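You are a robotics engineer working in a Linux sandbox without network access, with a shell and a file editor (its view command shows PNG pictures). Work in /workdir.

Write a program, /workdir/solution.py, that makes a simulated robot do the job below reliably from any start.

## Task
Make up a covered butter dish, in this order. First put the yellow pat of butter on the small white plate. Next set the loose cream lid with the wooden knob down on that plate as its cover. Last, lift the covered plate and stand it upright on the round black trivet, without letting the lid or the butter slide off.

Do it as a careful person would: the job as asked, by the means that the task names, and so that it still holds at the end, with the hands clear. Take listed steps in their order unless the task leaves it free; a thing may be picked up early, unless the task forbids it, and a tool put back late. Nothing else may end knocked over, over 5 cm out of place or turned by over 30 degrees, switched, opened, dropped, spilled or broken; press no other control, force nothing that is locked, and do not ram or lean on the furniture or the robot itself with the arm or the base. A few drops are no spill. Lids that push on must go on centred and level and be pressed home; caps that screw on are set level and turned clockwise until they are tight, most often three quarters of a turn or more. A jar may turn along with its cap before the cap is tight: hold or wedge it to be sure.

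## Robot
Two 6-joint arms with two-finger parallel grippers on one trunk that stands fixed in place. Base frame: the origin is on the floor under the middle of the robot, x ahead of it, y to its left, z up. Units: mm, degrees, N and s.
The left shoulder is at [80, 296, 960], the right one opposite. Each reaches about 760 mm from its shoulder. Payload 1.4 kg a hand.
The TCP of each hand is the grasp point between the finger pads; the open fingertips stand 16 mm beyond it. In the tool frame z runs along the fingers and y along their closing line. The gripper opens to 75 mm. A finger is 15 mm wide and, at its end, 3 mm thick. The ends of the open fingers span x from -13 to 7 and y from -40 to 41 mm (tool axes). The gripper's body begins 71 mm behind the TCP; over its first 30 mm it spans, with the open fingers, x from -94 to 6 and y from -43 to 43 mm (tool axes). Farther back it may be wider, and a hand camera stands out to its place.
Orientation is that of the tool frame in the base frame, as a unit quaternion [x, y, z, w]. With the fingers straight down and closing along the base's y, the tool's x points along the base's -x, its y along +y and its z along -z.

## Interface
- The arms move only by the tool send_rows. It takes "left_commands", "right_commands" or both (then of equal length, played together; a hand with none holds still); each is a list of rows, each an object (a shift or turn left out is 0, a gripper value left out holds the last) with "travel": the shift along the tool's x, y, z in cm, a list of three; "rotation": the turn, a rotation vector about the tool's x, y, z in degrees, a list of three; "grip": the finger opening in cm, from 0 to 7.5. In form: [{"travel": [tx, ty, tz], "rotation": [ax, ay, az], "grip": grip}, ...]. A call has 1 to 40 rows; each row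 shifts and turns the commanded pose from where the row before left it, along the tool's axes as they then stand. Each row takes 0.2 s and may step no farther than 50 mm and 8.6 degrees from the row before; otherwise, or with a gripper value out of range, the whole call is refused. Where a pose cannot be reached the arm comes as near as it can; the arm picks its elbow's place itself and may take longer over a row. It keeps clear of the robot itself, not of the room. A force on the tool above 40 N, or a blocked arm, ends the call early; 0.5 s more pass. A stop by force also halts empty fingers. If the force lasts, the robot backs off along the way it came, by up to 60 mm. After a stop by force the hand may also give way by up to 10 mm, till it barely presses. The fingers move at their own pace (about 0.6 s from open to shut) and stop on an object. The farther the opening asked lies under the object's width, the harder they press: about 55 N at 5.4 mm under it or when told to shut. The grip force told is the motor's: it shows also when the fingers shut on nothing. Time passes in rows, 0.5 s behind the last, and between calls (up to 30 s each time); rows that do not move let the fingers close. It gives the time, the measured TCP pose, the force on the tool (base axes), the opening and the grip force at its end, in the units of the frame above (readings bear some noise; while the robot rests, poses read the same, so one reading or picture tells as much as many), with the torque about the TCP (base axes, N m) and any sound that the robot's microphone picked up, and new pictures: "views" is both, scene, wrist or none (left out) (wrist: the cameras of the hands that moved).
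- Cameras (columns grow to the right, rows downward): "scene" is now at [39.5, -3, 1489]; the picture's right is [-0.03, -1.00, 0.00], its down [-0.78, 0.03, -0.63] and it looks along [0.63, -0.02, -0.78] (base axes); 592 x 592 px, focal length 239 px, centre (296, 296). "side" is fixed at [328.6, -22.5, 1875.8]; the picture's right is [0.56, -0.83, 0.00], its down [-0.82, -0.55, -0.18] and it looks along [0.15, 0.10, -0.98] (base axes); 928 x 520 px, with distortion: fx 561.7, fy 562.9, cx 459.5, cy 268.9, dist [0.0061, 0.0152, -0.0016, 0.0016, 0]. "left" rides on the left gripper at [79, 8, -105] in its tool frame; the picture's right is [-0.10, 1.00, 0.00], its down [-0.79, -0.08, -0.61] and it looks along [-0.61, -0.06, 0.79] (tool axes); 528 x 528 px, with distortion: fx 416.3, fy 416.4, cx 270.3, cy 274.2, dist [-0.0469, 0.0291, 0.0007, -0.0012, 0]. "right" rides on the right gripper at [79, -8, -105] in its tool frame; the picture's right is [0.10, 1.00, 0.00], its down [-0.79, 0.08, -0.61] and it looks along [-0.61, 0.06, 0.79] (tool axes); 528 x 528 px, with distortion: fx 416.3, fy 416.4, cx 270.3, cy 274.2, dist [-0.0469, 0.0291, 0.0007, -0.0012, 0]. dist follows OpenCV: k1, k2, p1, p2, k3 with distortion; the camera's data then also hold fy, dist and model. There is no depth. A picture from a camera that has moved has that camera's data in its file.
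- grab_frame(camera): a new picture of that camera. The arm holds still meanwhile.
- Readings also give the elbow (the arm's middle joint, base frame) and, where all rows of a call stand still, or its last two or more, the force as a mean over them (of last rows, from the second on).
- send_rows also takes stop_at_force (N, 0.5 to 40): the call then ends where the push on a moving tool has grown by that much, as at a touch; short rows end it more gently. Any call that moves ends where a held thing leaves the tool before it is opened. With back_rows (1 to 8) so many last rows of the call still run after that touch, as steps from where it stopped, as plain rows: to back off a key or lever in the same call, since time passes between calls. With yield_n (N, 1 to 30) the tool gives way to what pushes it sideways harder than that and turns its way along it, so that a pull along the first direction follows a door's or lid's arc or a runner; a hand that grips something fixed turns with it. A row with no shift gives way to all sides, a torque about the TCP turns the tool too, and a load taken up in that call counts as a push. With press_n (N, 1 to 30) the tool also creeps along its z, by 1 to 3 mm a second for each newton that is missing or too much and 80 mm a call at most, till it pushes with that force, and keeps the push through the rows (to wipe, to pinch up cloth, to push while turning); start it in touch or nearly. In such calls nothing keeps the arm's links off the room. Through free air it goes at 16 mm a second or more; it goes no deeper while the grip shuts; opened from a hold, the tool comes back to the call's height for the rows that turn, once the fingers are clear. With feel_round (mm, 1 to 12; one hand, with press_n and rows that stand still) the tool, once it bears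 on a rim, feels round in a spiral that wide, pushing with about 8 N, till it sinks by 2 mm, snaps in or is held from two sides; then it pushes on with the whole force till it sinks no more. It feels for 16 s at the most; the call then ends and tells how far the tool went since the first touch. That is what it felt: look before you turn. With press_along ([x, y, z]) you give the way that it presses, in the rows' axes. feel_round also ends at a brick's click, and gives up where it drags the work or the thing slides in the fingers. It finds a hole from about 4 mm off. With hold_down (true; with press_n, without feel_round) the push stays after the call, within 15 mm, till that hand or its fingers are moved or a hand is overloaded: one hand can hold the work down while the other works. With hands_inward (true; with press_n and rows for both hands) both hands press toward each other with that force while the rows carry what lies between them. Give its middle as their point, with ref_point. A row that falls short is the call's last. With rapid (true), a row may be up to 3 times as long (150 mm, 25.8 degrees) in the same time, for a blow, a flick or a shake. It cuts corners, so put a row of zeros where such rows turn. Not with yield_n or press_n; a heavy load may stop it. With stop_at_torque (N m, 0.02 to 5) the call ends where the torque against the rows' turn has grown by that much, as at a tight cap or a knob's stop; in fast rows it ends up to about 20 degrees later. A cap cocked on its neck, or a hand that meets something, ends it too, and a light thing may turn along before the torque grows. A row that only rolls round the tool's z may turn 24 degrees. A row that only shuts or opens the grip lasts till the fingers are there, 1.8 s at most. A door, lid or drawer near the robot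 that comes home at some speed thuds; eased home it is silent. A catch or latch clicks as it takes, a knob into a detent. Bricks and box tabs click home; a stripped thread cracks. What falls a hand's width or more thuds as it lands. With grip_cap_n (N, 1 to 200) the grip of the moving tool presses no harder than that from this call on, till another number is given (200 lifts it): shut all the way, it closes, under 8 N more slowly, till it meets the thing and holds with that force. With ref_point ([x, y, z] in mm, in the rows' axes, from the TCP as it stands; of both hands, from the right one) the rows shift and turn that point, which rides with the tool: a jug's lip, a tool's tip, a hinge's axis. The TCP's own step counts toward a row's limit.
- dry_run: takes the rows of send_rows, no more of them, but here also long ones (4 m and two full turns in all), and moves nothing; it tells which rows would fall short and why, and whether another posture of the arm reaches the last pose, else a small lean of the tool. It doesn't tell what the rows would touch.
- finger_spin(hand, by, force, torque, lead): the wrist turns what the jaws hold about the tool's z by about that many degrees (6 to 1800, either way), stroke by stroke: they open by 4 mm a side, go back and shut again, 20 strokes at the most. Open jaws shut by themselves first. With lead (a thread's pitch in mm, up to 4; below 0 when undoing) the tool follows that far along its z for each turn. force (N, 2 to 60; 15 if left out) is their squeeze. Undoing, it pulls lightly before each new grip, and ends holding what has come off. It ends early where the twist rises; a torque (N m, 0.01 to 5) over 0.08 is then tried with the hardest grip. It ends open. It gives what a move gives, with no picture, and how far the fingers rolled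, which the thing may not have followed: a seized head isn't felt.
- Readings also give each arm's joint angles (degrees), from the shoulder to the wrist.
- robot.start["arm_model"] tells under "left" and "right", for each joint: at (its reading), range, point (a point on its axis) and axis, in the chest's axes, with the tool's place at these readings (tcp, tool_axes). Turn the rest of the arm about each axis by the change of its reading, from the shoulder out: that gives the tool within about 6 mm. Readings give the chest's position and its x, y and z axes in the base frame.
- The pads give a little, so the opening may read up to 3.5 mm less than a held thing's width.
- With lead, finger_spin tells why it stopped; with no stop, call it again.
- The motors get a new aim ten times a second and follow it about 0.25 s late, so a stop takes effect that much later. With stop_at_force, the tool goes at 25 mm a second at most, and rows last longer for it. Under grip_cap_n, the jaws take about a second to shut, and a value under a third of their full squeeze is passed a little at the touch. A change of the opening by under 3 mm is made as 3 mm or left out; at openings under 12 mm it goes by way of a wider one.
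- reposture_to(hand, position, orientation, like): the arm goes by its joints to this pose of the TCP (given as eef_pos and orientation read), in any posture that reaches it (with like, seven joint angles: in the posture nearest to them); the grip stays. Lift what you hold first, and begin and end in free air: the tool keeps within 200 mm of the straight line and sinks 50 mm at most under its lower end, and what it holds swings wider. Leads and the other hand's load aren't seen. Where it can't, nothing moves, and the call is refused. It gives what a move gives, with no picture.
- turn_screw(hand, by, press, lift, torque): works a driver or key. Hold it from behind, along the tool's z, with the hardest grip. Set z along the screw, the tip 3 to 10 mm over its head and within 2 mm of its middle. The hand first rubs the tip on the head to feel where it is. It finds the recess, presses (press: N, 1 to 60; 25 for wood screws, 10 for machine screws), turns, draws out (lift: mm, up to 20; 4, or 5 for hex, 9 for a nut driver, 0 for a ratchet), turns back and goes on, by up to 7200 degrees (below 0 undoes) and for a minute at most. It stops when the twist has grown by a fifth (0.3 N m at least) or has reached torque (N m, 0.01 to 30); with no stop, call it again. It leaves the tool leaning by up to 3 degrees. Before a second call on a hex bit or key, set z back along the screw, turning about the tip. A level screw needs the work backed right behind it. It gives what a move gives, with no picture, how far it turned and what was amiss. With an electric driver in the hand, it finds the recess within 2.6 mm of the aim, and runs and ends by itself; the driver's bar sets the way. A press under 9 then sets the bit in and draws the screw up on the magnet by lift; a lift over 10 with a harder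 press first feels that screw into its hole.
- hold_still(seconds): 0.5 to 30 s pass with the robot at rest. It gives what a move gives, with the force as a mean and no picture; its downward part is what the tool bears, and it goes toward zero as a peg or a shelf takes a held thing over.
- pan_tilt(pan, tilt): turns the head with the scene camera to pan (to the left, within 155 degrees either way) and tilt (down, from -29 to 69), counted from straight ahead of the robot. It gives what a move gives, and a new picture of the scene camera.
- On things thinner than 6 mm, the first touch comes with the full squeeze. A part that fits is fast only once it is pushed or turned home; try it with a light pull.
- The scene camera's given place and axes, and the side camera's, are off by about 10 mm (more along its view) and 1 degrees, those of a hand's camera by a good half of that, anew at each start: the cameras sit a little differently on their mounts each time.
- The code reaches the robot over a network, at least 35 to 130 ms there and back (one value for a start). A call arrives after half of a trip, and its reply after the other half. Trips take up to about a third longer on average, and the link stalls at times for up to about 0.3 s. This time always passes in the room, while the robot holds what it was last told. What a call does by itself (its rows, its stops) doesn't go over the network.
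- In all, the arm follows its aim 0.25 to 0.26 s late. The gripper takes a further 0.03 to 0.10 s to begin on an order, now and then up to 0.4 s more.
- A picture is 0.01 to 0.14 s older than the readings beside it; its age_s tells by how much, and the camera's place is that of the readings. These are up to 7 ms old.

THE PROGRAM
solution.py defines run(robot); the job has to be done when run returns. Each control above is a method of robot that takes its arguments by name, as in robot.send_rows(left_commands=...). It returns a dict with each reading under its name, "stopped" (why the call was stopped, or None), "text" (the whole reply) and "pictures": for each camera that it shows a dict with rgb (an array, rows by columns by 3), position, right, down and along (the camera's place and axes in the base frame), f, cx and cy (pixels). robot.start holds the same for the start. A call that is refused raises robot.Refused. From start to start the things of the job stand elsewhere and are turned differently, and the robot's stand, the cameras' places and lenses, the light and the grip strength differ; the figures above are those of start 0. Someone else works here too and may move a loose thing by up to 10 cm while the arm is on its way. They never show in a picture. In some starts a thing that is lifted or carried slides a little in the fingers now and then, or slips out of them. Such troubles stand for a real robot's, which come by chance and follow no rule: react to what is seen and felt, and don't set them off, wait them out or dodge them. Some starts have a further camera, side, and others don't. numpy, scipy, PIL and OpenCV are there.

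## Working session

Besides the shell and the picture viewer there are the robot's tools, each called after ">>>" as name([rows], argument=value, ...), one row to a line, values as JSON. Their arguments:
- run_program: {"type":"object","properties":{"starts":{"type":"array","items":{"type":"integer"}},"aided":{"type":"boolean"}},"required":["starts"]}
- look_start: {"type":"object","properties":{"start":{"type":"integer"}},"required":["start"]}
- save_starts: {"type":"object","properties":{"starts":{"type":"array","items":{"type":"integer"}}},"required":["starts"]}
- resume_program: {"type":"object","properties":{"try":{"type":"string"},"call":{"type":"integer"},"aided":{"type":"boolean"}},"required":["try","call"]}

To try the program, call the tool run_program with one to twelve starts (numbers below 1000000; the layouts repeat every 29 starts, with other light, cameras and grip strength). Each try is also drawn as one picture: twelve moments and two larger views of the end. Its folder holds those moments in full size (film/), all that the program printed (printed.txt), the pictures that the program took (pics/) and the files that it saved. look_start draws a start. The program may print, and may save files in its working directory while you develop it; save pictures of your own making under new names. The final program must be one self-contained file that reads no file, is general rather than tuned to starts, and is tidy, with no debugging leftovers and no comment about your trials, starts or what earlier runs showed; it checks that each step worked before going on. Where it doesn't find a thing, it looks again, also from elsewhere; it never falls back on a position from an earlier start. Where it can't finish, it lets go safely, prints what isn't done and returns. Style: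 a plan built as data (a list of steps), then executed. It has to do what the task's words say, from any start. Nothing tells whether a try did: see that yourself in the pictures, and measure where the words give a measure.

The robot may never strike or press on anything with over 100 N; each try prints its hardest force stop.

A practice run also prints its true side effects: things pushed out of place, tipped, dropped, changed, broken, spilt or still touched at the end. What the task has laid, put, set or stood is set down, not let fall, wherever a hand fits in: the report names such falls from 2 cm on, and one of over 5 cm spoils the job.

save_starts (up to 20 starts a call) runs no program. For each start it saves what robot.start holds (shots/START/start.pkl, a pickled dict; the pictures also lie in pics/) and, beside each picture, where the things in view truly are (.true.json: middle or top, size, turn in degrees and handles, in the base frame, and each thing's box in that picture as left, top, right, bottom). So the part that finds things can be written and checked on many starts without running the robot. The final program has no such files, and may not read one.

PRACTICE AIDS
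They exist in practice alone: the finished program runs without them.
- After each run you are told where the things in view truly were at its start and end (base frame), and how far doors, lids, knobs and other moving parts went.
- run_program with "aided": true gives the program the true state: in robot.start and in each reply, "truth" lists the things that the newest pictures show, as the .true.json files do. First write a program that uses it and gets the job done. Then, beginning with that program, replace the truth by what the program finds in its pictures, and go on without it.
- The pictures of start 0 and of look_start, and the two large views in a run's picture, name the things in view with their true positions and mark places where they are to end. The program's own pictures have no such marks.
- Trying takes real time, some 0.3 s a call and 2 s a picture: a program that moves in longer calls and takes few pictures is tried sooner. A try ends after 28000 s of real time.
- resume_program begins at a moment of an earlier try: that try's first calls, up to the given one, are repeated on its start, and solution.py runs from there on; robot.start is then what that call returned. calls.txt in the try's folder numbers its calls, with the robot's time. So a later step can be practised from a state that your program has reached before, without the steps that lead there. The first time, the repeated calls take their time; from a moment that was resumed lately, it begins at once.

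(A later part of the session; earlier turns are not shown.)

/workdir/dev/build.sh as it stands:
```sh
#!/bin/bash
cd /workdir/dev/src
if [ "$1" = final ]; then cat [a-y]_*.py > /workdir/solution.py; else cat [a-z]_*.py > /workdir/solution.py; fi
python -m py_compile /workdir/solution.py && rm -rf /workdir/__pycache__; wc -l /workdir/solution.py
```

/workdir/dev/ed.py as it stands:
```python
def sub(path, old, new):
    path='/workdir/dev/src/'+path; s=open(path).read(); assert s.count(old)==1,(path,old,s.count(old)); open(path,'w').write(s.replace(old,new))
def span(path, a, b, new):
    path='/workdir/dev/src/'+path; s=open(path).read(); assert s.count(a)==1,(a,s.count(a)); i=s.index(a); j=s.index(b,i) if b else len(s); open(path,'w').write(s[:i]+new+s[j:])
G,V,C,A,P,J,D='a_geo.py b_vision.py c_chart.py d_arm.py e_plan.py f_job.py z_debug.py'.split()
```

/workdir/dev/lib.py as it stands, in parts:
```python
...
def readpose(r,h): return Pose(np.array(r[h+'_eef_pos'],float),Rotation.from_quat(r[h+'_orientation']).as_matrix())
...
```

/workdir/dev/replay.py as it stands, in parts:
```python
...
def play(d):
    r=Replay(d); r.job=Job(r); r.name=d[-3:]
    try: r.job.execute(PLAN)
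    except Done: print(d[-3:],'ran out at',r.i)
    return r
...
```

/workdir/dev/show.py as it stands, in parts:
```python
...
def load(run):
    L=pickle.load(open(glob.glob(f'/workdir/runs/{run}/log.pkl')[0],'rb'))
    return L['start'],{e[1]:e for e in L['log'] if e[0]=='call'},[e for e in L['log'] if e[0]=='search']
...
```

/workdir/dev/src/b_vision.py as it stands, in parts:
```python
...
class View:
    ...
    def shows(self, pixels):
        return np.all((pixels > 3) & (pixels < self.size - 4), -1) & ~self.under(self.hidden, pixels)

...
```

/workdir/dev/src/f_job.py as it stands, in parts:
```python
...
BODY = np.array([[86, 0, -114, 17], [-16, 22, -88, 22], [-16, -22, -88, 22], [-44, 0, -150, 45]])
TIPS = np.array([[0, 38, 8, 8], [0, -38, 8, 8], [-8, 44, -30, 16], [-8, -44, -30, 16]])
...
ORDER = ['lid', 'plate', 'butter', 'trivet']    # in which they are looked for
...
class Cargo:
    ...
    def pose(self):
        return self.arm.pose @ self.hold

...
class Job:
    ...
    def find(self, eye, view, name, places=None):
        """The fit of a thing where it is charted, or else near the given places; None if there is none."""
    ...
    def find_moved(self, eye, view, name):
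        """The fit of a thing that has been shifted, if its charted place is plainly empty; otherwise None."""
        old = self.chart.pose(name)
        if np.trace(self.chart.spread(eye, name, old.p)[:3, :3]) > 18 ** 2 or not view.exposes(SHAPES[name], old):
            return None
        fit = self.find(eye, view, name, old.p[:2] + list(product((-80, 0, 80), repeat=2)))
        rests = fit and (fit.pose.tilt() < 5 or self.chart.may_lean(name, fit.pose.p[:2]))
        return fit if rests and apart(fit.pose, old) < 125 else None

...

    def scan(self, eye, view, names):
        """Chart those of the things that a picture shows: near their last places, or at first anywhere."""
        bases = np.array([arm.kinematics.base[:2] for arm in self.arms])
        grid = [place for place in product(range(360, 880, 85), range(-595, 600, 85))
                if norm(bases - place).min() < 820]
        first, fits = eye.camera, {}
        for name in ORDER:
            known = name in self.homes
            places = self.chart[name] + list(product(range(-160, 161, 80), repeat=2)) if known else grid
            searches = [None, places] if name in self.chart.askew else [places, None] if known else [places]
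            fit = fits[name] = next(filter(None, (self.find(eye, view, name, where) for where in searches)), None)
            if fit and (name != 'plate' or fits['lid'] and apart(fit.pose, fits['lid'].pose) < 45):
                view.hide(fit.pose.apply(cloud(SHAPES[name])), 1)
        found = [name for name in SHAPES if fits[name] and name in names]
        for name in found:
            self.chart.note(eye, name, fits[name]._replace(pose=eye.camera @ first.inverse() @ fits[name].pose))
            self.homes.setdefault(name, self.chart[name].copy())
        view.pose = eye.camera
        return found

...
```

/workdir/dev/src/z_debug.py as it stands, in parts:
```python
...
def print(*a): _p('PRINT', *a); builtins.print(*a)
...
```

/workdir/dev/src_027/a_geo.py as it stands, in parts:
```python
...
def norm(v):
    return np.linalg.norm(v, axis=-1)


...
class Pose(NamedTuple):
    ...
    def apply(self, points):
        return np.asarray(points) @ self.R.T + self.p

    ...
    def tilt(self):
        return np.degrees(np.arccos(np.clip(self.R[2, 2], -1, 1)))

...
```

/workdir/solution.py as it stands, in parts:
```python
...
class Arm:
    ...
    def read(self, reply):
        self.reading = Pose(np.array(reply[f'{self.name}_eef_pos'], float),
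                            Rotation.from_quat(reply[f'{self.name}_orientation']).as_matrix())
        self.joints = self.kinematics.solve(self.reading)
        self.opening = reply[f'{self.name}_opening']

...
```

```bash
cd /workdir/dev; cp -r src src_030; cat > p15.py <<'EOF'
from ed import *
span(J, "    def scan(self, eye, view, names):", "            if fit and (name != 'plate' or fits['lid']", '''    def locate(self, eye, view, name):
        """The best fit of a thing at or near its last place, or at first anywhere; None if there is none."""
        if name not in self.homes:
            bases = np.array([arm.kinematics.base[:2] for arm in self.arms])
            grid = product(range(360, 880, 85), range(-595, 600, 85))
            return self.find(eye, view, name, [place for place in grid if norm(bases - place).min() < 820])
        near = self.find(eye, view, name)
        if near and name in self.chart.askew:
            return near
        wide = self.find(eye, view, name, self.chart[name] + list(product(range(-160, 161, 80), repeat=2)))
        return max(filter(None, (near, wide)), key=lambda fit: fit.score - 0.13 * (fit.pose.tilt() > 7), default=None)

    def scan(self, eye, view, names):
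        """Chart those of the things that a picture shows."""
        first, fits = eye.camera, {}
        for name in ORDER:
            fit = fits[name] = self.locate(eye, view, name)
''')
sub(J, """        rests = fit and (fit.pose.tilt() < 5 or""", """        fit = fit and self.find(eye, view, name, [fit.pose.p[:2]])
        rests = fit and (fit.pose.tilt() < 4 or""")
EOF
python p15.py; ./build.sh; cat > rp.py <<'EOF'
from replay import *
for d in sorted(glob.glob(f'/workdir/runs/{sys.argv[1]}')): r=play(d); print(d[-3:], r.i, len(r.calls))
EOF
(python rp.py '029_*' > rp1.txt 2>&1 & python rp.py '030_*' > rp2.txt 2>&1; wait); cat rp1.txt rp2.txt | grep -v "^The covered" | cut -c1-100 | tr '\n' ';';  cat rp1.txt rp2.txt | grep -c "^The covered"; cat toys3.txt toys.txt | xargs -P2 -L1 python toy.py 2>&1 | cut -c1-200 | grep -v "^The covered"
```

```text
1492 /workdir/solution.py
112 148 148;113 150 150;Setback: the left arm was stopped: stopped in row 6 (left hand): the held thing left the tool; the c;114 173 173;115 150 150;116 148 148;117 142 142;118 150 150;119 138 138;120 145 145;121 152 152;122 150 150;123 147 147;124 139 139;125 136 136;126 147 147;127 137 137;128 143 143;Setback: the left arm was stopped: stopped in row 7 (left hand): the held thing left the tool; the c;129 168 168;130 148 148;131 146 146;132 145 145;133 149 149;134 144 144;135 229 229;24
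4 {'jolt_left': (9, 4, 4)} calls 133 ['jolt', 'butter fell -2', 'lid fell -5', 'plate fell -9'] gaps [1, 5, 8] held False
2 {'jolt_left': (9, 3, 4)} calls 212 ['jolt', 'butter fell -1', 'lid fell -1', 'lid fell -5', 'lid fell -1', 'plate fell -5'] gaps [1, 3, 5] held False
Setback: the plate is not where it was
7 {'jolt_left': (9, 0, 5)} calls 174 ['jolt', 'butter fell -3', 'butter fell -1', 'lid fell -1', 'plate fell -7'] gaps [2, 3, 4] held False
8 {'jolt_right': (12, 3, 4)} calls 139 ['jolt', 'butter fell 1', 'lid fell -5', 'plate fell -11'] gaps [9, 5, 6] held False
9 {'jolt_left': (9, 3, -2)} calls 128 ['jolt', 'butter fell -2', 'lid fell -7', 'plate fell -10'] gaps [1, 5, 5] held False
10 {'jolt_left': (9, 4, -2)} calls 152 ['jolt', 'butter fell -3', 'lid fell -4', 'plate fell -7'] gaps [1, 4, 8] held False
1 {'move_butter': (60, -60, 200)} calls 140 ['moved butter', 'butter fell -2', 'lid fell -4', 'plate fell -10'] gaps [1, 3, 5] held False
Setback: the plate is not where it was
2 {'move_plate': (50, 70, 200)} calls 185 ['moved plate', 'lid fell -5', 'butter fell -3', 'lid fell -4', 'plate fell -9'] gaps [3, 4, 4] held False
3 {'move_lid': (-60, 60, 150)} calls 144 ['butter fell -3', 'moved lid', 'lid fell -0', 'plate fell -8'] gaps [2, 2, 5] held False
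4 {'move_trivet': (-40, 80, 250)} calls 141 ['butter fell -3', 'lid fell -4', 'moved trivet', 'plate fell -12'] gaps [2, 2, 7] held False
Setback: the right arm was stopped: left the tool
6 {'slip_butter': 60} calls 164 ['butter fell 34', 'butter fell 1', 'lid fell -4', 'plate fell -10'] gaps [1, 2, 5] held False
Setback: the left arm was stopped: left the tool
7 {'slip_lid': 90} calls 166 ['butter fell -2', 'lid fell 43', 'lid fell -4', 'plate fell -8'] gaps [1, 3, 6] held False
Setback: the right arm was stopped: left the tool
8 {'slip_plate': 120} calls 165 ['butter fell -2', 'lid fell -5', 'plate fell 35', 'plate fell -10'] gaps [1, 5, 6] held False
Setback: the right arm was stopped: left the tool
9 {'slip_plate': 230} calls 130 ['butter fell -2', 'lid fell -7', 'plate fell 8'] gaps [2, 5, 3] held False
Setback: the right arm was stopped: left the tool
10 {'slip_lid': 150} calls 213 ['butter fell -2', 'lid fell 32', 'lid fell -4', 'lid fell -3', 'plate fell -7'] gaps [2, 3, 8] held False
11 {'slide_butter': 50, 'slide_lid': 50, 'slide_plate': 50} calls 131 ['slid', 'butter fell -2', 'slid', 'lid fell -6', 'slid', 'plate fell -14'] gaps [1, 4, 5] held False
13 {'move_plate': (40, -50, 60)} calls 139 ['moved plate', 'butter fell -1', 'lid fell -4', 'plate fell -11'] gaps [1, 3, 7] held False
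12 {'move_trivet': (30, -70, 90)} calls 184 ['butter fell -2', 'lid fell -2', 'moved trivet', 'plate fell 8', 'plate fell -14'] gaps [1, 2, 4] held False
```

```bash
cd /workdir/dev; for s in 131 133; do grep -B6 'hold.*False' ../runs/030_start$s/out.txt | sed 's/  */ /g; s/ err \[[^]]*\]$//' | cut -c1-130; echo; done; for d in ../runs/029_* ../runs/030_*; do awk '/== carry/{c++} /== release/{printf "%s ", last} /note (plate|trivet)/{last=$4}' $d/out.txt; echo -n "| "; done
```

```text
114 move r [541 -33 962] by [ 32 -28 1] err [1.9 0.8 7.4] 1.0 F [-4.8 1.1 -3.8] w 2.6 m81
115 move r [542 -31 961] by [ 0 0 -9] err [ 3.3 -0.2 4.6] 0.5 F [-2.4 0.6 -1.2] w 2.6 m81
116 move r [542 -31 961] by [-3 0 -5] err [ 1.1 -0.5 1. ] 0.1 F [ 3.1 0.1 -1.4] w 2.6 m81
117 fit plate 1 0.62 [613.9 5.6 939.6] tilt 1.4 
118 fit trivet 1 0.21 [782.7 -87.3 906.7] tilt 0.1 
118 fit trivet 1 0.00 [783. -86.5 906.6] tilt 0.0 
118 hold [-1.5 23. 78.7] up [ 1. 48.8 -30. ] at [613.4 5.5 939.7] tilt 1.2 (None) False
119 move r [585 -45 960] by [ 31 -30 -1] err [-1.3 -0.9 -4. ] 0.0 F [-4.3 0.3 -4. ] w 2.6 m72
120 fit plate 1 0.64 [655.4 -13.2 934.2] tilt 0.9 
121 fit plate 1 0.68 [658.4 -11.9 936.7] tilt 2.4 
121 held 0.68 inn [2.8 1.2 2.6] shift [0.4 0.7 2. ]
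121 fit trivet 1 0.00 [782.6 -86.9 906.8] tilt 0.0 
121 fit trivet 1 0.00 [782.6 -86.9 906.8] tilt 0.0 
121 hold [-1.5 23. 78.7] up [ 1. 48.8 -29.9] at [656.1 -12.4 936.5] tilt 0.9 (None) False

125 move r [ 597 -120 965] by [ 40 -24 0] err [ 0.7 -0.3 -0.4] 0.4 F [-9.4 1.8 -4.4] w 2.1 m77
126 fit plate 1 0.51 [674.6 -97.7 939.8] tilt 1.8 
127 fit plate 1 0.76 [675.2 -95.1 942.8] tilt 2.4 
127 held 0.76 inn [0.9 2.7 3. ] shift [0.4 1. 2.1]
127 fit trivet 1 0.49 [ 813.4 -163.3 908.2] tilt 0.1 
127 fit trivet 1 0.00 [ 813.6 -163.1 908.5] tilt 0.0 
127 hold [-2.7 20.6 80.7] up [ -0.8 49.6 -28.7] at [674.8 -96.6 942.3] tilt 1.6 (None) False

0.64 0.67 0.71 | 0.86 0.79 0.72 | 0.88 0.76 0.82 0.69 | 0.86 0.85 0.69 | 0.84 0.76 0.56 | 0.80 0.82 0.71 | 0.74 0.79 0.76 | 0.81 0.78 0.75 | 0.72 0.74 0.74 | 0.83 0.81 0.72 | 0.86 0.89 0.66 | 0.88 0.88 0.71 | 0.77 0.73 0.75 | 0.67 0.82 0.78 | 0.78 0.72 0.76 | 0.85 0.87 0.73 | 0.66 0.82 0.70 | 0.69 0.83 0.82 0.80 | 0.77 0.83 0.75 | 0.82 0.84 0.71 | 0.68 0.77 0.70 | 0.81 0.86 0.69 | 0.80 0.88 0.65 | 0.68 0.57 0.84 0.66 0.66 | 
```

```bash
cd /workdir/dev; ./build.sh final; awk 'length>120{print FILENAME": "FNR}' ../solution.py; grep -nE "open\(|pickle|print\(|truth|start [0-9]|debug|TODO|trial" ../solution.py; python - <<'EOF'
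import ast,re,collections
s=open('/workdir/solution.py').read(); t=ast.parse(s)
names=[n.name for n in ast.walk(t) if isinstance(n,(ast.FunctionDef,ast.ClassDef))]+[x.id for n in ast.walk(t) if isinstance(n,ast.Assign) for y in n.targets for x in ast.walk(y) if isinstance(x,ast.Name)]+[a.name for n in t.body if isinstance(n,(ast.Import,ast.ImportFrom)) for a in n.names if not a.asname]
print('used once:',[n for n in set(names) if len(re.findall(r'\b'+n+r'\b',s))<2])
EOF
cp ../solution.py final_031.py; md5sum ../solution.py
```

```text
1379 /workdir/solution.py
1374:                print('Setback:', setback)
1375:        print('Not done: ' + '; '.join(step.words for step in left) if left else 'The covered dish is on the trivet.')
used once: ['__getitem__', 'run', '__matmul__', '__contains__']
69415878bdeb408ff4c269855b5872e7  ../solution.py
```

>>> run_program(starts=[136,137,138,139,140,141,142,143,144,145,146,147])

```text
start 136: the program ran to its end; ended at 203 s after 143 calls; force stops 0; side effects: none; picture: runs/031_start136/film.png
truly, at the start (base frame, mm): butter pat middle [546.0, -176.0, 921.0]; butter plate top [599.0, -41.0, 916.0], turned 86.0 degrees; lid middle [640.0, 188.0, 932.0], turned -90.0 degrees; side plate middle [599.0, -41.0, 920.0], turned 86.0 degrees; trivet top [800.0, -72.0, 928.0], turned -5.0 degrees; oven mode dial middle [474.0, -412.0, 817.0], turned to 0.0 degrees (shut 0.0, open 270.0); front left hob knob middle [638.0, -478.0, 924.0], turned to 0.0 degrees (shut 0.0, open 180.0); white pie dish middle [685.0, 438.0, 932.0], turned -90.0 degrees; cherry pie middle [685.0, 438.0, 939.0], turned -90.0 degrees; back left hob knob middle [638.0, -568.0, 924.0], turned to 0.0 degrees (shut 0.0, open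 180.0); baking unit top drawer middle [731.0, 190.0, 744.0], slid to 0.0 (shut 0.0, open 420.0); back right hob knob middle [638.0, -658.0, 924.0], turned to 0.0 degrees (shut 0.0, open 180.0)
truly, at the end (base frame, mm): butter pat middle [793.0, -67.0, 945.0]; butter plate top [793.0, -68.0, 934.0], turned 78.0 degrees; lid middle [797.0, -67.0, 963.0], turned -115.0 degrees; side plate middle [793.0, -68.0, 938.0], turned 78.0 degrees; trivet top [800.0, -72.0, 928.0], turned -5.0 degrees; oven mode dial middle [474.0, -412.0, 817.0], turned to 0.0 degrees (shut 0.0, open 270.0); front left hob knob middle [638.0, -478.0, 924.0], turned to 0.0 degrees (shut 0.0, open 180.0); oven temperature dial middle [474.0, -752.0, 817.0], turned to 0.0 degrees (shut 0.0, open 260.0); back left hob knob middle [638.0, -568.0, 924.0], turned to 0.0 degrees (shut 0.0, open 180.0); cherry pie middle [685.0, 438.0, 939.0], turned -90.0 degrees
truly, parts that move: oven mode dial turns from 0 (shut) to 270 (open) degrees: 0 at the start, 0 to 0 on the way, 0 at the end; front left hob knob turns from 0 (shut) to 180 (open) degrees: 0 at the start, 0 to 0 on the way, 0 at the end; back left hob knob turns from 0 (shut) to 180 (open) degrees: 0 at the start, 0 to 0 on the way, 0 at the end; baking unit top drawer slides from 0 (shut) to 420 (open) mm: 0 at the start, 0 to 0 on the way, 0 at the end; back right hob knob turns from 0 (shut) to 180 (open) degrees: 0 at the start, 0 to 0 on the way, 0 at the end; oven temperature dial turns from 0 (shut) to 260 (open) degrees: 0 at the start, 0 to 0 on the way, 0 at the end
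The covered dish is on the trivet.

start 137: the program ran to its end; ended at 203 s after 149 calls; force stops 0; side effects: none; picture: runs/031_start137/film.png
truly, at the start (base frame, mm): butter pat middle [504.0, -97.0, 921.0]; butter plate top [549.0, 35.0, 916.0], turned -102.0 degrees; lid middle [512.0, 220.0, 932.0], turned -90.0 degrees; side plate middle [549.0, 35.0, 920.0], turned -102.0 degrees; trivet top [792.0, 40.0, 928.0], turned 104.0 degrees; oven mode dial middle [424.0, -462.0, 817.0], turned to 0.0 degrees (shut 0.0, open 270.0); white pie dish middle [557.0, 470.0, 932.0], turned -90.0 degrees; cherry pie middle [557.0, 470.0, 939.0], turned -90.0 degrees; front left hob knob middle [588.0, -528.0, 924.0], turned to 0.0 degrees (shut 0.0, open 180.0); baking unit top drawer middle [681.0, 140.0, 744.0], slid to 0.0 (shut 0.0, open 420.0); back left hob knob middle [588.0, -618.0, 924.0], turned to 0.0 degrees (shut 0.0, open 180.0); flour bowl middle [802.0, 430.0, 944.0], turned -90.0 degrees
truly, at the end (base frame, mm): butter pat middle [787.0, 42.0, 945.0]; butter plate top [787.0, 41.0, 934.0], turned -92.0 degrees; lid middle [787.0, 43.0, 963.0], turned -96.0 degrees; side plate middle [787.0, 41.0, 938.0], turned -92.0 degrees; trivet top [792.0, 40.0, 928.0], turned 104.0 degrees; oven mode dial middle [424.0, -462.0, 817.0], turned to 0.0 degrees (shut 0.0, open 270.0); cherry pie middle [556.0, 471.0, 939.0], turned -91.0 degrees; white pie dish middle [557.0, 470.0, 932.0], turned -90.0 degrees; front left hob knob middle [588.0, -528.0, 924.0], turned to 0.0 degrees (shut 0.0, open 180.0); back left hob knob middle [588.0, -618.0, 924.0], turned to 0.0 degrees (shut 0.0, open 180.0); pastry strip middle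 [458.0, 797.0, 916.0]; back right hob knob middle [588.0, -708.0, 924.0], turned to 0.0 degrees (shut 0.0, open 180.0); oven temperature dial middle [424.0, -802.0, 817.0], turned to 0.0 degrees (shut 0.0, open 260.0); pastry strip middle [505.0, 796.0, 916.0]
truly, parts that move: oven mode dial turns from 0 (shut) to 270 (open) degrees: 0 at the start, 0 to 0 on the way, 0 at the end; front left hob knob turns from 0 (shut) to 180 (open) degrees: 0 at the start, 0 to 0 on the way, 0 at the end; baking unit top drawer slides from 0 (shut) to 420 (open) mm: 0 at the start, 0 to 0 on the way, 0 at the end; back left hob knob turns from 0 (shut) to 180 (open) degrees: 0 at the start, 0 to 0 on the way, 0 at the end; back right hob knob turns from 0 (shut) to 180 (open) degrees: 0 at the start, 0 to 0 on the way, 0 at the end; oven temperature dial turns from 0 (shut) to 260 (open) degrees: 0 at the start, 0 to 0 on the way, 0 at the end
The covered dish is on the trivet.

start 138: the program ran to its end; ended at 209 s after 141 calls; force stops 0; side effects: none; picture: runs/031_start138/film.png
truly, at the start (base frame, mm): butter pat middle [592.0, -269.0, 921.0]; butter plate top [564.0, -20.0, 916.0], turned -90.0 degrees; lid middle [564.0, 170.0, 932.0], turned -90.0 degrees; side plate middle [564.0, -20.0, 920.0], turned -90.0 degrees; trivet top [814.0, -124.0, 928.0], turned 58.0 degrees; oven mode dial middle [474.0, -512.0, 817.0], turned to 0.0 degrees (shut 0.0, open 270.0); white pie dish middle [609.0, 420.0, 932.0], turned -90.0 degrees; cherry pie middle [609.0, 420.0, 939.0], turned -90.0 degrees; baking unit top drawer middle [731.0, 90.0, 744.0], slid to 0.0 (shut 0.0, open 420.0); back left hob knob middle [638.0, -668.0, 924.0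], turned to 0.0 degrees (shut 0.0, open 180.0)
truly, at the end (base frame, mm): butter pat middle [806.0, -121.0, 945.0]; butter plate top [807.0, -122.0, 934.0], turned -106.0 degrees; lid middle [807.0, -124.0, 964.0], turned -121.0 degrees; side plate middle [807.0, -122.0, 938.0], turned -106.0 degrees; trivet top [814.0, -124.0, 928.0], turned 58.0 degrees; oven mode dial middle [474.0, -512.0, 817.0], turned to 0.0 degrees (shut 0.0, open 270.0); cherry pie middle [609.0, 420.0, 939.0], turned -90.0 degrees; white pie dish middle [609.0, 420.0, 932.0], turned -90.0 degrees; front left hob knob middle [638.0, -578.0, 924.0], turned to 0.0 degrees (shut 0.0, open 180.0); pastry strip middle [510.0, 747.0, 916.0]
truly, parts that move: oven mode dial turns from 0 (shut) to 270 (open) degrees: 0 at the start, 0 to 0 on the way, 0 at the end; baking unit top drawer slides from 0 (shut) to 420 (open) mm: 0 at the start, 0 to 0 on the way, 0 at the end; back left hob knob turns from 0 (shut) to 180 (open) degrees: 0 at the start, 0 to 0 on the way, 0 at the end; front left hob knob turns from 0 (shut) to 180 (open) degrees: 0 at the start, 0 to 0 on the way, 0 at the end
The covered dish is on the trivet.

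start 139: the program ran to its end; ended at 209 s after 144 calls; force stops 0; side effects: none; picture: runs/031_start139/film.png
truly, at the start (base frame, mm): butter pat middle [618.0, -383.0, 921.0]; butter plate top [501.0, -178.0, 916.0], turned 22.0 degrees; lid middle [540.0, 19.0, 932.0], turned -90.0 degrees; side plate middle [501.0, -178.0, 920.0], turned 22.0 degrees; trivet top [836.0, -250.0, 928.0], turned -2.0 degrees; white pie dish middle [585.0, 269.0, 932.0], turned -90.0 degrees; cherry pie middle [585.0, 269.0, 939.0], turned -90.0 degrees; oven mode dial middle [374.0, -612.0, 817.0], turned to 0.0 degrees (shut 0.0, open 270.0); pastry strip middle [486.0, 596.0, 916.0]; pastry strip middle [533.0, 595.0, 916.0]; pastry strip middle [577.0, 599.0, 916.0]; pastry strip middle [626.0, 596.0, 916.0]; front left hob knob middle [538.0, -678.0, 924.0], turned to 0.0 degrees (shut 0.0, open 180.0)
truly, at the end (base frame, mm): butter pat middle [829.0, -243.0, 945.0]; butter plate top [829.0, -248.0, 934.0], turned 11.0 degrees; lid middle [827.0, -245.0, 963.0], turned -117.0 degrees; side plate middle [829.0, -248.0, 938.0], turned 11.0 degrees; trivet top [836.0, -250.0, 928.0], turned -2.0 degrees; oven mode dial middle [374.0, -612.0, 817.0], turned to 0.0 degrees (shut 0.0, open 270.0); pastry strip middle [486.0, 596.0, 916.0]; pastry strip middle [533.0, 595.0, 916.0]; front left hob knob middle [538.0, -678.0, 924.0], turned to 0.0 degrees (shut 0.0, open 180.0); pastry strip middle [577.0, 599.0, 916.0]; cherry pie middle [585.0, 269.0, 939.0], turned -90.0 degrees; white pie dish middle [585.0, 269.0, 932.0], turned -90.0 degrees; pastry strip middle [626.0, 596.0, 916.0]; back left hob knob middle [538.0, -768.0, 924.0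], turned to 0.0 degrees (shut 0.0, open 180.0)
truly, parts that move: oven mode dial turns from 0 (shut) to 270 (open) degrees: 0 at the start, 0 to 0 on the way, 0 at the end; front left hob knob turns from 0 (shut) to 180 (open) degrees: 0 at the start, 0 to 0 on the way, 0 at the end; back left hob knob turns from 0 (shut) to 180 (open) degrees: 0 at the start, 0 to 0 on the way, 0 at the end; baking unit top drawer slides from 0 (shut) to 420 (open) mm: 0 at the start, 0 to 0 on the way, 0 at the end
The covered dish is on the trivet.

start 140: the program ran to its end; ended at 229 s after 158 calls; force stops 0; side effects: none; picture: runs/031_start140/film.png
truly, at the start (base frame, mm): butter pat middle [428.0, -100.0, 921.0]; butter plate top [413.0, 55.0, 916.0], turned 87.0 degrees; lid middle [522.0, 220.0, 932.0], turned -90.0 degrees; side plate middle [413.0, 55.0, 920.0], turned 87.0 degrees; trivet top [799.0, -68.0, 928.0], turned 50.0 degrees; oven mode dial middle [324.0, -462.0, 817.0], turned to 0.0 degrees (shut 0.0, open 270.0); baking unit top drawer middle [581.0, 140.0, 744.0], slid to 0.0 (shut 0.0, open 420.0); front left hob knob middle [488.0, -528.0, 924.0], turned to 0.0 degrees (shut 0.0, open 180.0); cherry pie middle [567.0, 470.0, 939.0], turned -90.0 degrees; back left hob knob middle [488.0, -618.0, 924.0], turned to 0.0 degrees (shut 0.0, open 180.0)
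truly, at the end (base frame, mm): butter pat middle [792.0, -64.0, 945.0]; butter plate top [790.0, -65.0, 934.0], turned 59.0 degrees; lid middle [790.0, -63.0, 963.0], turned -136.0 degrees; side plate middle [790.0, -65.0, 938.0], turned 59.0 degrees; trivet top [799.0, -68.0, 928.0], turned 49.0 degrees; oven mode dial middle [324.0, -462.0, 817.0], turned to 0.0 degrees (shut 0.0, open 270.0); front left hob knob middle [488.0, -528.0, 924.0], turned to 0.0 degrees (shut 0.0, open 180.0); back left hob knob middle [488.0, -618.0, 924.0], turned to 0.0 degrees (shut 0.0, open 180.0); cherry pie middle [567.0, 470.0, 939.0], turned -90.0 degrees; white pie dish middle [567.0, 470.0, 932.0], turned -90.0 degrees; back right hob knob middle [488.0, -708.0, 924.0], turned to 0.0 degrees (shut 0.0, open 180.0); oven temperature dial middle [324.0, -802.0, 817.0], turned to 0.0 degrees (shut 0.0, open 260.0); pastry strip middle [467.0, 797.0, 916.0]; front right hob knob middle [488.0, -798.0, 924.0], turned to 0.0 degrees (shut 0.0, open 180.0)
truly, parts that move: oven mode dial turns from 0 (shut) to 270 (open) degrees: 0 at the start, 0 to 0 on the way, 0 at the end; baking unit top drawer slides from 0 (shut) to 420 (open) mm: 0 at the start, 0 to 0 on the way, 0 at the end; front left hob knob turns from 0 (shut) to 180 (open) degrees: 0 at the start, 0 to 0 on the way, 0 at the end; back left hob knob turns from 0 (shut) to 180 (open) degrees: 0 at the start, 0 to 0 on the way, 0 at the end; back right hob knob turns from 0 (shut) to 180 (open) degrees: 0 at the start, 0 to 0 on the way, 0 at the end; oven temperature dial turns from 0 (shut) to 260 (open) degrees: 0 at the start, 0 to 0 on the way, 0 at the end; front right hob knob turns from 0 (shut) to 180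 (open) degrees: 0 at the start, 0 to 0 on the way, 0 at the end
The covered dish is on the trivet.

start 141: the program ran to its end; ended at 206 s after 151 calls; force stops 0; side effects: none; picture: runs/031_start141/film.png
truly, at the start (base frame, mm): butter pat middle [593.0, -299.0, 921.0]; butter plate top [431.0, -257.0, 916.0], turned 37.0 degrees; lid middle [490.0, 69.0, 932.0], turned -90.0 degrees; side plate middle [431.0, -257.0, 920.0], turned 37.0 degrees; trivet top [745.0, -70.0, 928.0], turned -88.0 degrees; oven mode dial middle [324.0, -562.0, 817.0], turned to 0.0 degrees (shut 0.0, open 270.0); white pie dish middle [535.0, 319.0, 932.0], turned -90.0 degrees; cherry pie middle [535.0, 319.0, 939.0], turned -90.0 degrees; front left hob knob middle [488.0, -628.0, 924.0], turned to 0.0 degrees (shut 0.0, open 180.0); baking unit top drawer middle [581.0, 40.0, 744.0], slid to 0.0 (shut 0.0, open 420.0); back left hob knob middle [488.0, -718.0, 924.0], turned to 0.0 degrees (shut 0.0, open 180.0); pastry strip middle [436.0, 646.0, 916.0]; pastry strip middle [483.0, 645.0, 916.0]
truly, at the end (base frame, mm): butter pat middle [735.0, -64.0, 945.0]; butter plate top [735.0, -64.0, 934.0], turned 50.0 degrees; lid middle [736.0, -68.0, 963.0], turned -111.0 degrees; side plate middle [735.0, -64.0, 938.0], turned 50.0 degrees; trivet top [745.0, -70.0, 928.0], turned -88.0 degrees; oven mode dial middle [324.0, -562.0, 817.0], turned to 0.0 degrees (shut 0.0, open 270.0); pastry strip middle [436.0, 646.0, 916.0]; front left hob knob middle [488.0, -628.0, 924.0], turned to 0.0 degrees (shut 0.0, open 180.0); pastry strip middle [483.0, 645.0, 916.0]; cherry pie middle [535.0, 319.0, 939.0], turned -90.0 degrees; white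 pie dish middle [535.0, 319.0, 932.0], turned -90.0 degrees; pastry strip middle [527.0, 649.0, 916.0]; back left hob knob middle [488.0, -718.0, 924.0], turned to 0.0 degrees (shut 0.0, open 180.0); pastry strip middle [576.0, 646.0, 916.0]; baking sheet middle [600.0, 647.0, 919.0], turned 0.0 degrees; pastry strip middle [624.0, 643.0, 916.0]
truly, parts that move: oven mode dial turns from 0 (shut) to 270 (open) degrees: 0 at the start, 0 to 0 on the way, 0 at the end; front left hob knob turns from 0 (shut) to 180 (open) degrees: 0 at the start, 0 to 0 on the way, 0 at the end; baking unit top drawer slides from 0 (shut) to 420 (open) mm: 0 at the start, 0 to 0 on the way, 0 at the end; back left hob knob turns from 0 (shut) to 180 (open) degrees: 0 at the start, 0 to 0 on the way, 0 at the end; back right hob knob turns from 0 (shut) to 180 (open) degrees: 0 at the start, 0 to 0 on the way, 0 at the end
The covered dish is on the trivet.

start 142: the program ran to its end; ended at 204 s after 146 calls; force stops 0; side effects: none; picture: runs/031_start142/film.png
truly, at the start (base frame, mm): butter pat middle [641.0, -198.0, 921.0]; butter plate top [521.0, 15.0, 916.0], turned 90.0 degrees; lid middle [540.0, 207.0, 932.0], turned -90.0 degrees; side plate middle [521.0, 15.0, 920.0], turned 90.0 degrees; trivet top [770.0, 17.0, 928.0], turned 145.0 degrees; oven mode dial middle [374.0, -412.0, 817.0], turned to 0.0 degrees (shut 0.0, open 270.0); front left hob knob middle [538.0, -478.0, 924.0], turned to 0.0 degrees (shut 0.0, open 180.0); cherry pie middle [585.0, 457.0, 939.0], turned -90.0 degrees; back left hob knob middle [538.0, -568.0, 924.0], turned to 0.0 degrees (shut 0.0, open 180.0); baking unit top drawer middle [631.0,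 190.0, 744.0], slid to 0.0 (shut 0.0, open 420.0); back right hob knob middle [538.0, -658.0, 924.0], turned to 0.0 degrees (shut 0.0, open 180.0)
truly, at the end (base frame, mm): butter pat middle [763.0, 21.0, 945.0]; butter plate top [762.0, 18.0, 934.0], turned 100.0 degrees; lid middle [764.0, 20.0, 964.0], turned -98.0 degrees; side plate middle [762.0, 18.0, 938.0], turned 100.0 degrees; trivet top [770.0, 17.0, 928.0], turned 144.0 degrees; oven mode dial middle [374.0, -412.0, 817.0], turned to 0.0 degrees (shut 0.0, open 270.0); front left hob knob middle [538.0, -478.0, 924.0], turned to 0.0 degrees (shut 0.0, open 180.0); back left hob knob middle [538.0, -568.0, 924.0], turned to 0.0 degrees (shut 0.0, open 180.0); cherry pie middle [585.0, 457.0, 939.0], turned -90.0 degrees; white pie dish middle [585.0, 457.0, 932.0], turned -90.0 degrees; back right hob knob middle [538.0, -658.0, 924.0], turned to 0.0 degrees (shut 0.0, open 180.0); oven temperature dial middle [374.0, -752.0, 817.0], turned to 0.0 degrees (shut 0.0, open 260.0); pastry strip middle [486.0, 784.0, 916.0]; front right hob knob middle [538.0, -748.0, 924.0], turned to 0.0 degrees (shut 0.0, open 180.0); pastry strip middle [533.0, 783.0, 916.0]
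truly, parts that move: oven mode dial turns from 0 (shut) to 270 (open) degrees: 0 at the start, 0 to 0 on the way, 0 at the end; front left hob knob turns from 0 (shut) to 180 (open) degrees: 0 at the start, 0 to 0 on the way, 0 at the end; back left hob knob turns from 0 (shut) to 180 (open) degrees: 0 at the start, 0 to 0 on the way, 0 at the end; baking unit top drawer slides from 0 (shut) to 420 (open) mm: 0 at the start, 0 to 0 on the way, 0 at the end; back right hob knob turns from 0 (shut) to 180 (open) degrees: 0 at the start, 0 to 0 on the way, 0 at the end; oven temperature dial turns from 0 (shut) to 260 (open) degrees: 0 at the start, 0 to 0 on the way, 0 at the end; front right hob knob turns from 0 (shut) to 180 (open) degrees: 0 at the start, 0 to 0 on the way, 0 at the end
The covered dish is on the trivet.

start 143: the program ran to its end; ended at 218 s after 150 calls; force stops 0; side effects: none; picture: runs/031_start143/film.png
truly, at the start (base frame, mm): butter pat middle [486.0, -278.0, 921.0]; butter plate top [468.0, -12.0, 916.0], turned 6.0 degrees; lid middle [487.0, 170.0, 932.0], turned -90.0 degrees; side plate middle [468.0, -12.0, 920.0], turned 6.0 degrees; trivet top [781.0, -100.0, 928.0], turned 157.0 degrees; oven mode dial middle [374.0, -512.0, 817.0], turned to 0.0 degrees (shut 0.0, open 270.0); white pie dish middle [532.0, 420.0, 932.0], turned -90.0 degrees; cherry pie middle [532.0, 420.0, 939.0], turned -90.0 degrees; front left hob knob middle [538.0, -578.0, 924.0], turned to 0.0 degrees (shut 0.0, open 180.0); baking unit top drawer middle [631.0, 90.0, 744.0], slid to 0.0 (shut 0.0, open 420.0); back left hob knob middle [538.0, -668.0, 924.0], turned to 0.0 degrees (shut 0.0, open 180.0)
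truly, at the end (base frame, mm): butter pat middle [774.0, -98.0, 945.0]; butter plate top [772.0, -99.0, 934.0], turned -13.0 degrees; lid middle [772.0, -95.0, 963.0], turned -128.0 degrees; side plate middle [772.0, -99.0, 938.0], turned -13.0 degrees; trivet top [781.0, -100.0, 928.0], turned 157.0 degrees; oven mode dial middle [374.0, -512.0, 817.0], turned to 0.0 degrees (shut 0.0, open 270.0); cherry pie middle [532.0, 420.0, 939.0], turned -90.0 degrees; white pie dish middle [532.0, 420.0, 932.0], turned -90.0 degrees; front left hob knob middle [538.0, -578.0, 924.0], turned to 0.0 degrees (shut 0.0, open 180.0); pastry strip middle [433.0, 747.0, 916.0]; back left hob knob middle [538.0, -668.0, 924.0], turned to 0.0 degrees (shut 0.0, open 180.0); pastry strip middle [480.0, 746.0, 916.0]; pastry strip middle [524.0, 750.0, 916.0]; back right hob knob middle [538.0, -758.0, 924.0], turned to 0.0 degrees (shut 0.0, open 180.0)
truly, parts that move: oven mode dial turns from 0 (shut) to 270 (open) degrees: 0 at the start, 0 to 0 on the way, 0 at the end; front left hob knob turns from 0 (shut) to 180 (open) degrees: 0 at the start, 0 to 0 on the way, 0 at the end; baking unit top drawer slides from 0 (shut) to 420 (open) mm: 0 at the start, 0 to 0 on the way, 0 at the end; back left hob knob turns from 0 (shut) to 180 (open) degrees: 0 at the start, 0 to 0 on the way, 0 at the end; back right hob knob turns from 0 (shut) to 180 (open) degrees: 0 at the start, 0 to 0 on the way, 0 at the end
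The covered dish is on the trivet.

start 144: the program ran to its end; ended at 204 s after 146 calls; force stops 0; side effects: none; picture: runs/031_start144/film.png
truly, at the start (base frame, mm): butter pat middle [651.0, -117.0, 921.0]; butter plate top [491.0, 103.0, 916.0], turned -98.0 degrees; lid middle [551.0, 270.0, 932.0], turned -90.0 degrees; side plate middle [491.0, 103.0, 920.0], turned -98.0 degrees; trivet top [806.0, 95.0, 928.0], turned -8.0 degrees; oven mode dial middle [274.0, -412.0, 817.0], turned to 0.0 degrees (shut 0.0, open 270.0); front left hob knob middle [438.0, -478.0, 924.0], turned to 0.0 degrees (shut 0.0, open 180.0); back left hob knob middle [438.0, -568.0, 924.0], turned to 0.0 degrees (shut 0.0, open 180.0); back right hob knob middle [438.0, -658.0, 924.0], turned to 0.0 degrees (shut 0.0, open 180.0); oven temperature dial middle [274.0, -752.0, 817.0], turned to 0.0 degrees (shut 0.0, open 260.0); front right hob knob middle [438.0, -748.0, 924.0], turned to 0.0 degrees (shut 0.0, open 180.0); cherry pie middle [596.0, 520.0, 939.0], turned -90.0 degrees; white pie dish middle [596.0, 520.0, 932.0], turned -90.0 degrees; baking unit top drawer middle [531.0, 190.0, 744.0], slid to 0.0 (shut 0.0, open 420.0); hob grate middle [674.0, -434.0, 931.0], turned -90.0 degrees
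truly, at the end (base frame, mm): butter pat middle [804.0, 94.0, 945.0]; butter plate top [803.0, 94.0, 934.0], turned -88.0 degrees; lid middle [802.0, 97.0, 964.0], turned -96.0 degrees; side plate middle [803.0, 94.0, 938.0], turned -88.0 degrees; trivet top [806.0, 95.0, 928.0], turned -8.0 degrees; oven mode dial middle [274.0, -412.0, 817.0], turned to 0.0 degrees (shut 0.0, open 270.0); front left hob knob middle [438.0, -478.0, 924.0], turned to 0.0 degrees (shut 0.0, open 180.0); back left hob knob middle [438.0, -568.0, 924.0], turned to 0.0 degrees (shut 0.0, open 180.0); back right hob knob middle [438.0, -658.0, 924.0], turned to 0.0 degrees (shut 0.0, open 180.0); oven temperature dial middle [274.0, -752.0, 817.0], turned to 0.0 degrees (shut 0.0, open 260.0); front right hob knob middle [438.0, -748.0, 924.0], turned to 0.0 degrees (shut 0.0, open 180.0); cherry pie middle [596.0, 520.0, 939.0], turned -90.0 degrees; white pie dish middle [596.0, 520.0, 932.0], turned -90.0 degrees; hob grate middle [674.0, -434.0, 931.0], turned -90.0 degrees
truly, parts that move: oven mode dial turns from 0 (shut) to 270 (open) degrees: 0 at the start, 0 to 0 on the way, 0 at the end; front left hob knob turns from 0 (shut) to 180 (open) degrees: 0 at the start, 0 to 0 on the way, 0 at the end; back left hob knob turns from 0 (shut) to 180 (open) degrees: 0 at the start, 0 to 0 on the way, 0 at the end; back right hob knob turns from 0 (shut) to 180 (open) degrees: 0 at the start, 0 to 0 on the way, 0 at the end; oven temperature dial turns from 0 (shut) to 260 (open) degrees: 0 at the start, 0 to 0 on the way, 0 at the end; front right hob knob turns from 0 (shut) to 180 (open) degrees: 0 at the start, 0 to 0 on the way, 0 at the end; baking unit top drawer slides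 from 0 (shut) to 420 (open) mm: 0 at the start, 0 to 0 on the way, 0 at the end; baking unit middle drawer slides from 0 (shut) to 420 (open) mm: 0 at the start, 0 to 0 on the way, 0 at the end
The covered dish is on the trivet.

start 145: the program ran to its end; ended at 210 s after 149 calls; force stops 0; side effects: none; picture: runs/031_start145/film.png
truly, at the start (base frame, mm): butter pat middle [548.0, -188.0, 921.0]; butter plate top [430.0, -11.0, 916.0], turned -93.0 degrees; lid middle [454.0, 220.0, 932.0], turned -90.0 degrees; side plate middle [430.0, -11.0, 920.0], turned -93.0 degrees; trivet top [765.0, 25.0, 928.0], turned 69.0 degrees; oven mode dial middle [324.0, -462.0, 817.0], turned to 0.0 degrees (shut 0.0, open 270.0); white pie dish middle [499.0, 470.0, 932.0], turned -90.0 degrees; cherry pie middle [499.0, 470.0, 939.0], turned -90.0 degrees; baking unit top drawer middle [581.0, 140.0, 744.0], slid to 0.0 (shut 0.0, open 420.0); back left hob knob middle [488.0, -618.0, 924.0], turned to 0.0 degrees (shut 0.0, open 180.0)
truly, at the end (base frame, mm): butter pat middle [755.0, 25.0, 945.0]; butter plate top [757.0, 23.0, 934.0], turned -75.0 degrees; lid middle [758.0, 25.0, 964.0], turned -100.0 degrees; side plate middle [757.0, 23.0, 938.0], turned -75.0 degrees; trivet top [765.0, 25.0, 928.0], turned 69.0 degrees; oven mode dial middle [324.0, -462.0, 817.0], turned to 0.0 degrees (shut 0.0, open 270.0); cherry pie middle [499.0, 470.0, 939.0], turned -90.0 degrees; front left hob knob middle [488.0, -528.0, 924.0], turned to 0.0 degrees (shut 0.0, open 180.0); white pie dish middle [499.0, 470.0, 932.0], turned -90.0 degrees; back left hob knob middle [488.0, -618.0, 924.0], turned to 0.0 degrees (shut 0.0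, open 180.0); back right hob knob middle [488.0, -708.0, 924.0], turned to 0.0 degrees (shut 0.0, open 180.0); pastry strip middle [400.0, 797.0, 916.0]; oven temperature dial middle [324.0, -802.0, 817.0], turned to 0.0 degrees (shut 0.0, open 260.0); pastry strip middle [447.0, 796.0, 916.0]; front right hob knob middle [488.0, -798.0, 924.0], turned to 0.0 degrees (shut 0.0, open 180.0); pastry strip middle [491.0, 800.0, 916.0]
truly, parts that move: oven mode dial turns from 0 (shut) to 270 (open) degrees: 0 at the start, 0 to 0 on the way, 0 at the end; baking unit top drawer slides from 0 (shut) to 420 (open) mm: 0 at the start, 0 to 0 on the way, 0 at the end; back left hob knob turns from 0 (shut) to 180 (open) degrees: 0 at the start, 0 to 0 on the way, 0 at the end; back right hob knob turns from 0 (shut) to 180 (open) degrees: 0 at the start, 0 to 0 on the way, 0 at the end; front right hob knob turns from 0 (shut) to 180 (open) degrees: 0 at the start, 0 to 0 on the way, 0 at the end; front left hob knob turns from 0 (shut) to 180 (open) degrees: 0 at the start, 0 to 0 on the way, 0 at the end; oven temperature dial turns from 0 (shut) to 260 (open) degrees: 0 at the start, 0 to 0 on the way, 0 at the end
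The covered dish is on the trivet.

start 146: the program ran to its end; ended at 204 s after 145 calls; force stops 0; side effects: none; picture: runs/031_start146/film.png
truly, at the start (base frame, mm): butter pat middle [517.0, -190.0, 921.0]; butter plate top [461.0, -23.0, 916.0], turned -179.0 degrees; lid middle [489.0, 170.0, 932.0], turned -90.0 degrees; side plate middle [461.0, -23.0, 920.0], turned -179.0 degrees; trivet top [756.0, -30.0, 928.0], turned 9.0 degrees; oven mode dial middle [374.0, -512.0, 817.0], turned to 0.0 degrees (shut 0.0, open 270.0); white pie dish middle [534.0, 420.0, 932.0], turned -90.0 degrees; cherry pie middle [534.0, 420.0, 939.0], turned -90.0 degrees; front left hob knob middle [538.0, -578.0, 924.0], turned to 0.0 degrees (shut 0.0, open 180.0); baking unit top drawer middle [631.0, 90.0, 744.0], slid to 0.0 (shut 0.0, open 420.0); back left hob knob middle [538.0, -668.0, 924.0], turned to 0.0 degrees (shut 0.0, open 180.0)
truly, at the end (base frame, mm): butter pat middle [748.0, -26.0, 945.0]; butter plate top [748.0, -28.0, 934.0], turned 168.0 degrees; lid middle [748.0, -27.0, 964.0], turned -121.0 degrees; side plate middle [748.0, -28.0, 938.0], turned 168.0 degrees; trivet top [756.0, -30.0, 928.0], turned 9.0 degrees; oven mode dial middle [374.0, -512.0, 817.0], turned to 0.0 degrees (shut 0.0, open 270.0); cherry pie middle [534.0, 420.0, 939.0], turned -90.0 degrees; white pie dish middle [534.0, 420.0, 932.0], turned -90.0 degrees; front left hob knob middle [538.0, -578.0, 924.0], turned to 0.0 degrees (shut 0.0, open 180.0); pastry strip middle [435.0, 747.0, 916.0]; back left hob knob middle [538.0, -668.0, 924.0], turned to 0.0 degrees (shut 0.0, open 180.0); pastry strip middle [482.0, 746.0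, 916.0]; pastry strip middle [526.0, 750.0, 916.0]; back right hob knob middle [538.0, -758.0, 924.0], turned to 0.0 degrees (shut 0.0, open 180.0)
truly, parts that move: oven mode dial turns from 0 (shut) to 270 (open) degrees: 0 at the start, 0 to 0 on the way, 0 at the end; front left hob knob turns from 0 (shut) to 180 (open) degrees: 0 at the start, 0 to 0 on the way, 0 at the end; baking unit top drawer slides from 0 (shut) to 420 (open) mm: 0 at the start, 0 to 0 on the way, 0 at the end; back left hob knob turns from 0 (shut) to 180 (open) degrees: 0 at the start, 0 to 0 on the way, 0 at the end; back right hob knob turns from 0 (shut) to 180 (open) degrees: 0 at the start, 0 to 0 on the way, 0 at the end
The covered dish is on the trivet.

start 147: the program ran to its end; ended at 212 s after 153 calls; force stops 0; side effects: none; picture: runs/031_start147/film.png
truly, at the start (base frame, mm): butter pat middle [524.0, -120.0, 921.0]; butter plate top [470.0, 142.0, 916.0], turned -8.0 degrees; lid middle [539.0, 320.0, 932.0], turned -90.0 degrees; side plate middle [470.0, 142.0, 920.0], turned -8.0 degrees; trivet top [800.0, 57.0, 928.0], turned 120.0 degrees; oven mode dial middle [324.0, -362.0, 817.0], turned to 0.0 degrees (shut 0.0, open 270.0); front left hob knob middle [488.0, -428.0, 924.0], turned to 0.0 degrees (shut 0.0, open 180.0); baking unit top drawer middle [581.0, 240.0, 744.0], slid to 0.0 (shut 0.0, open 420.0); back left hob knob middle [488.0, -518.0, 924.0], turned to 0.0 degrees (shut 0.0, open 180.0); back right hob knob middle [488.0, -608.0, 924.0], turned to 0.0 degrees (shut 0.0, open 180.0); white pie dish middle [584.0, 570.0, 932.0], turned -90.0 degrees; cherry pie middle [584.0, 570.0, 939.0], turned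 -90.0 degrees
truly, at the end (base frame, mm): butter pat middle [796.0, 53.0, 945.0]; butter plate top [795.0, 55.0, 934.0], turned -5.0 degrees; lid middle [793.0, 55.0, 964.0], turned -108.0 degrees; side plate middle [795.0, 55.0, 938.0], turned -5.0 degrees; trivet top [800.0, 57.0, 928.0], turned 120.0 degrees; oven mode dial middle [324.0, -362.0, 817.0], turned to 0.0 degrees (shut 0.0, open 270.0); front left hob knob middle [488.0, -428.0, 924.0], turned to 0.0 degrees (shut 0.0, open 180.0); back left hob knob middle [488.0, -518.0, 924.0], turned to 0.0 degrees (shut 0.0, open 180.0); back right hob knob middle [488.0, -608.0, 924.0], turned to 0.0 degrees (shut 0.0, open 180.0); oven temperature dial middle [324.0, -702.0, 817.0], turned to 0.0 degrees (shut 0.0, open 260.0); front right hob knob middle [488.0, -698.0, 924.0], turned to 0.0 degrees (shut 0.0, open 180.0); cherry pie middle [584.0, 570.0, 939.0], turned -90.0 degrees; white pie dish middle [584.0, 570.0, 932.0], turned -90.0 degrees
truly, parts that move: oven mode dial turns from 0 (shut) to 270 (open) degrees: 0 at the start, 0 to 0 on the way, 0 at the end; front left hob knob turns from 0 (shut) to 180 (open) degrees: 0 at the start, 0 to 0 on the way, 0 at the end; baking unit top drawer slides from 0 (shut) to 420 (open) mm: 0 at the start, 0 to 0 on the way, 0 at the end; back left hob knob turns from 0 (shut) to 180 (open) degrees: 0 at the start, 0 to 0 on the way, 0 at the end; back right hob knob turns from 0 (shut) to 180 (open) degrees: 0 at the start, 0 to 0 on the way, 0 at the end; oven temperature dial turns from 0 (shut) to 260 (open) degrees: 0 at the start, 0 to 0 on the way, 0 at the end; front right hob knob turns from 0 (shut) to 180 (open) degrees: 0 at the start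, 0 to 0 on the way, 0 at the end
The covered dish is on the trivet.
```

```bash
cd /workdir/dev; cat > pc.py <<'EOF'
from lib import *
L=pickle.load(open('/workdir/runs/030_start127/log.pkl','rb'))
best=[]
for e in L['log']:
    if e[0]=='call' and 'left_eef_pos' in e[4]:
        t=readpose(e[4],'left'); B=np.r_[BODY,TIPS]; p=t.apply(B[:,:3])
        g=np.hypot(np.maximum(norm(p[:,:2]-[508,420])-125,0),np.maximum(p[:,2]-958,0))-B[:,3]; best.append((g.min().round(),e[1]))
print(sorted(best)[:4])
EOF
python pc.py; ls ../runs/031_start137 | head; cat ../runs/031_start1*/printed.txt | sort | uniq -c
```

```text
[(np.float64(74.0), 63), (np.float64(75.0), 62), (np.float64(75.0), 65), (np.float64(80.0), 59)]
calls.txt
film
film.png
pics
printed.txt
solution.py
     12 The covered dish is on the trivet.
```

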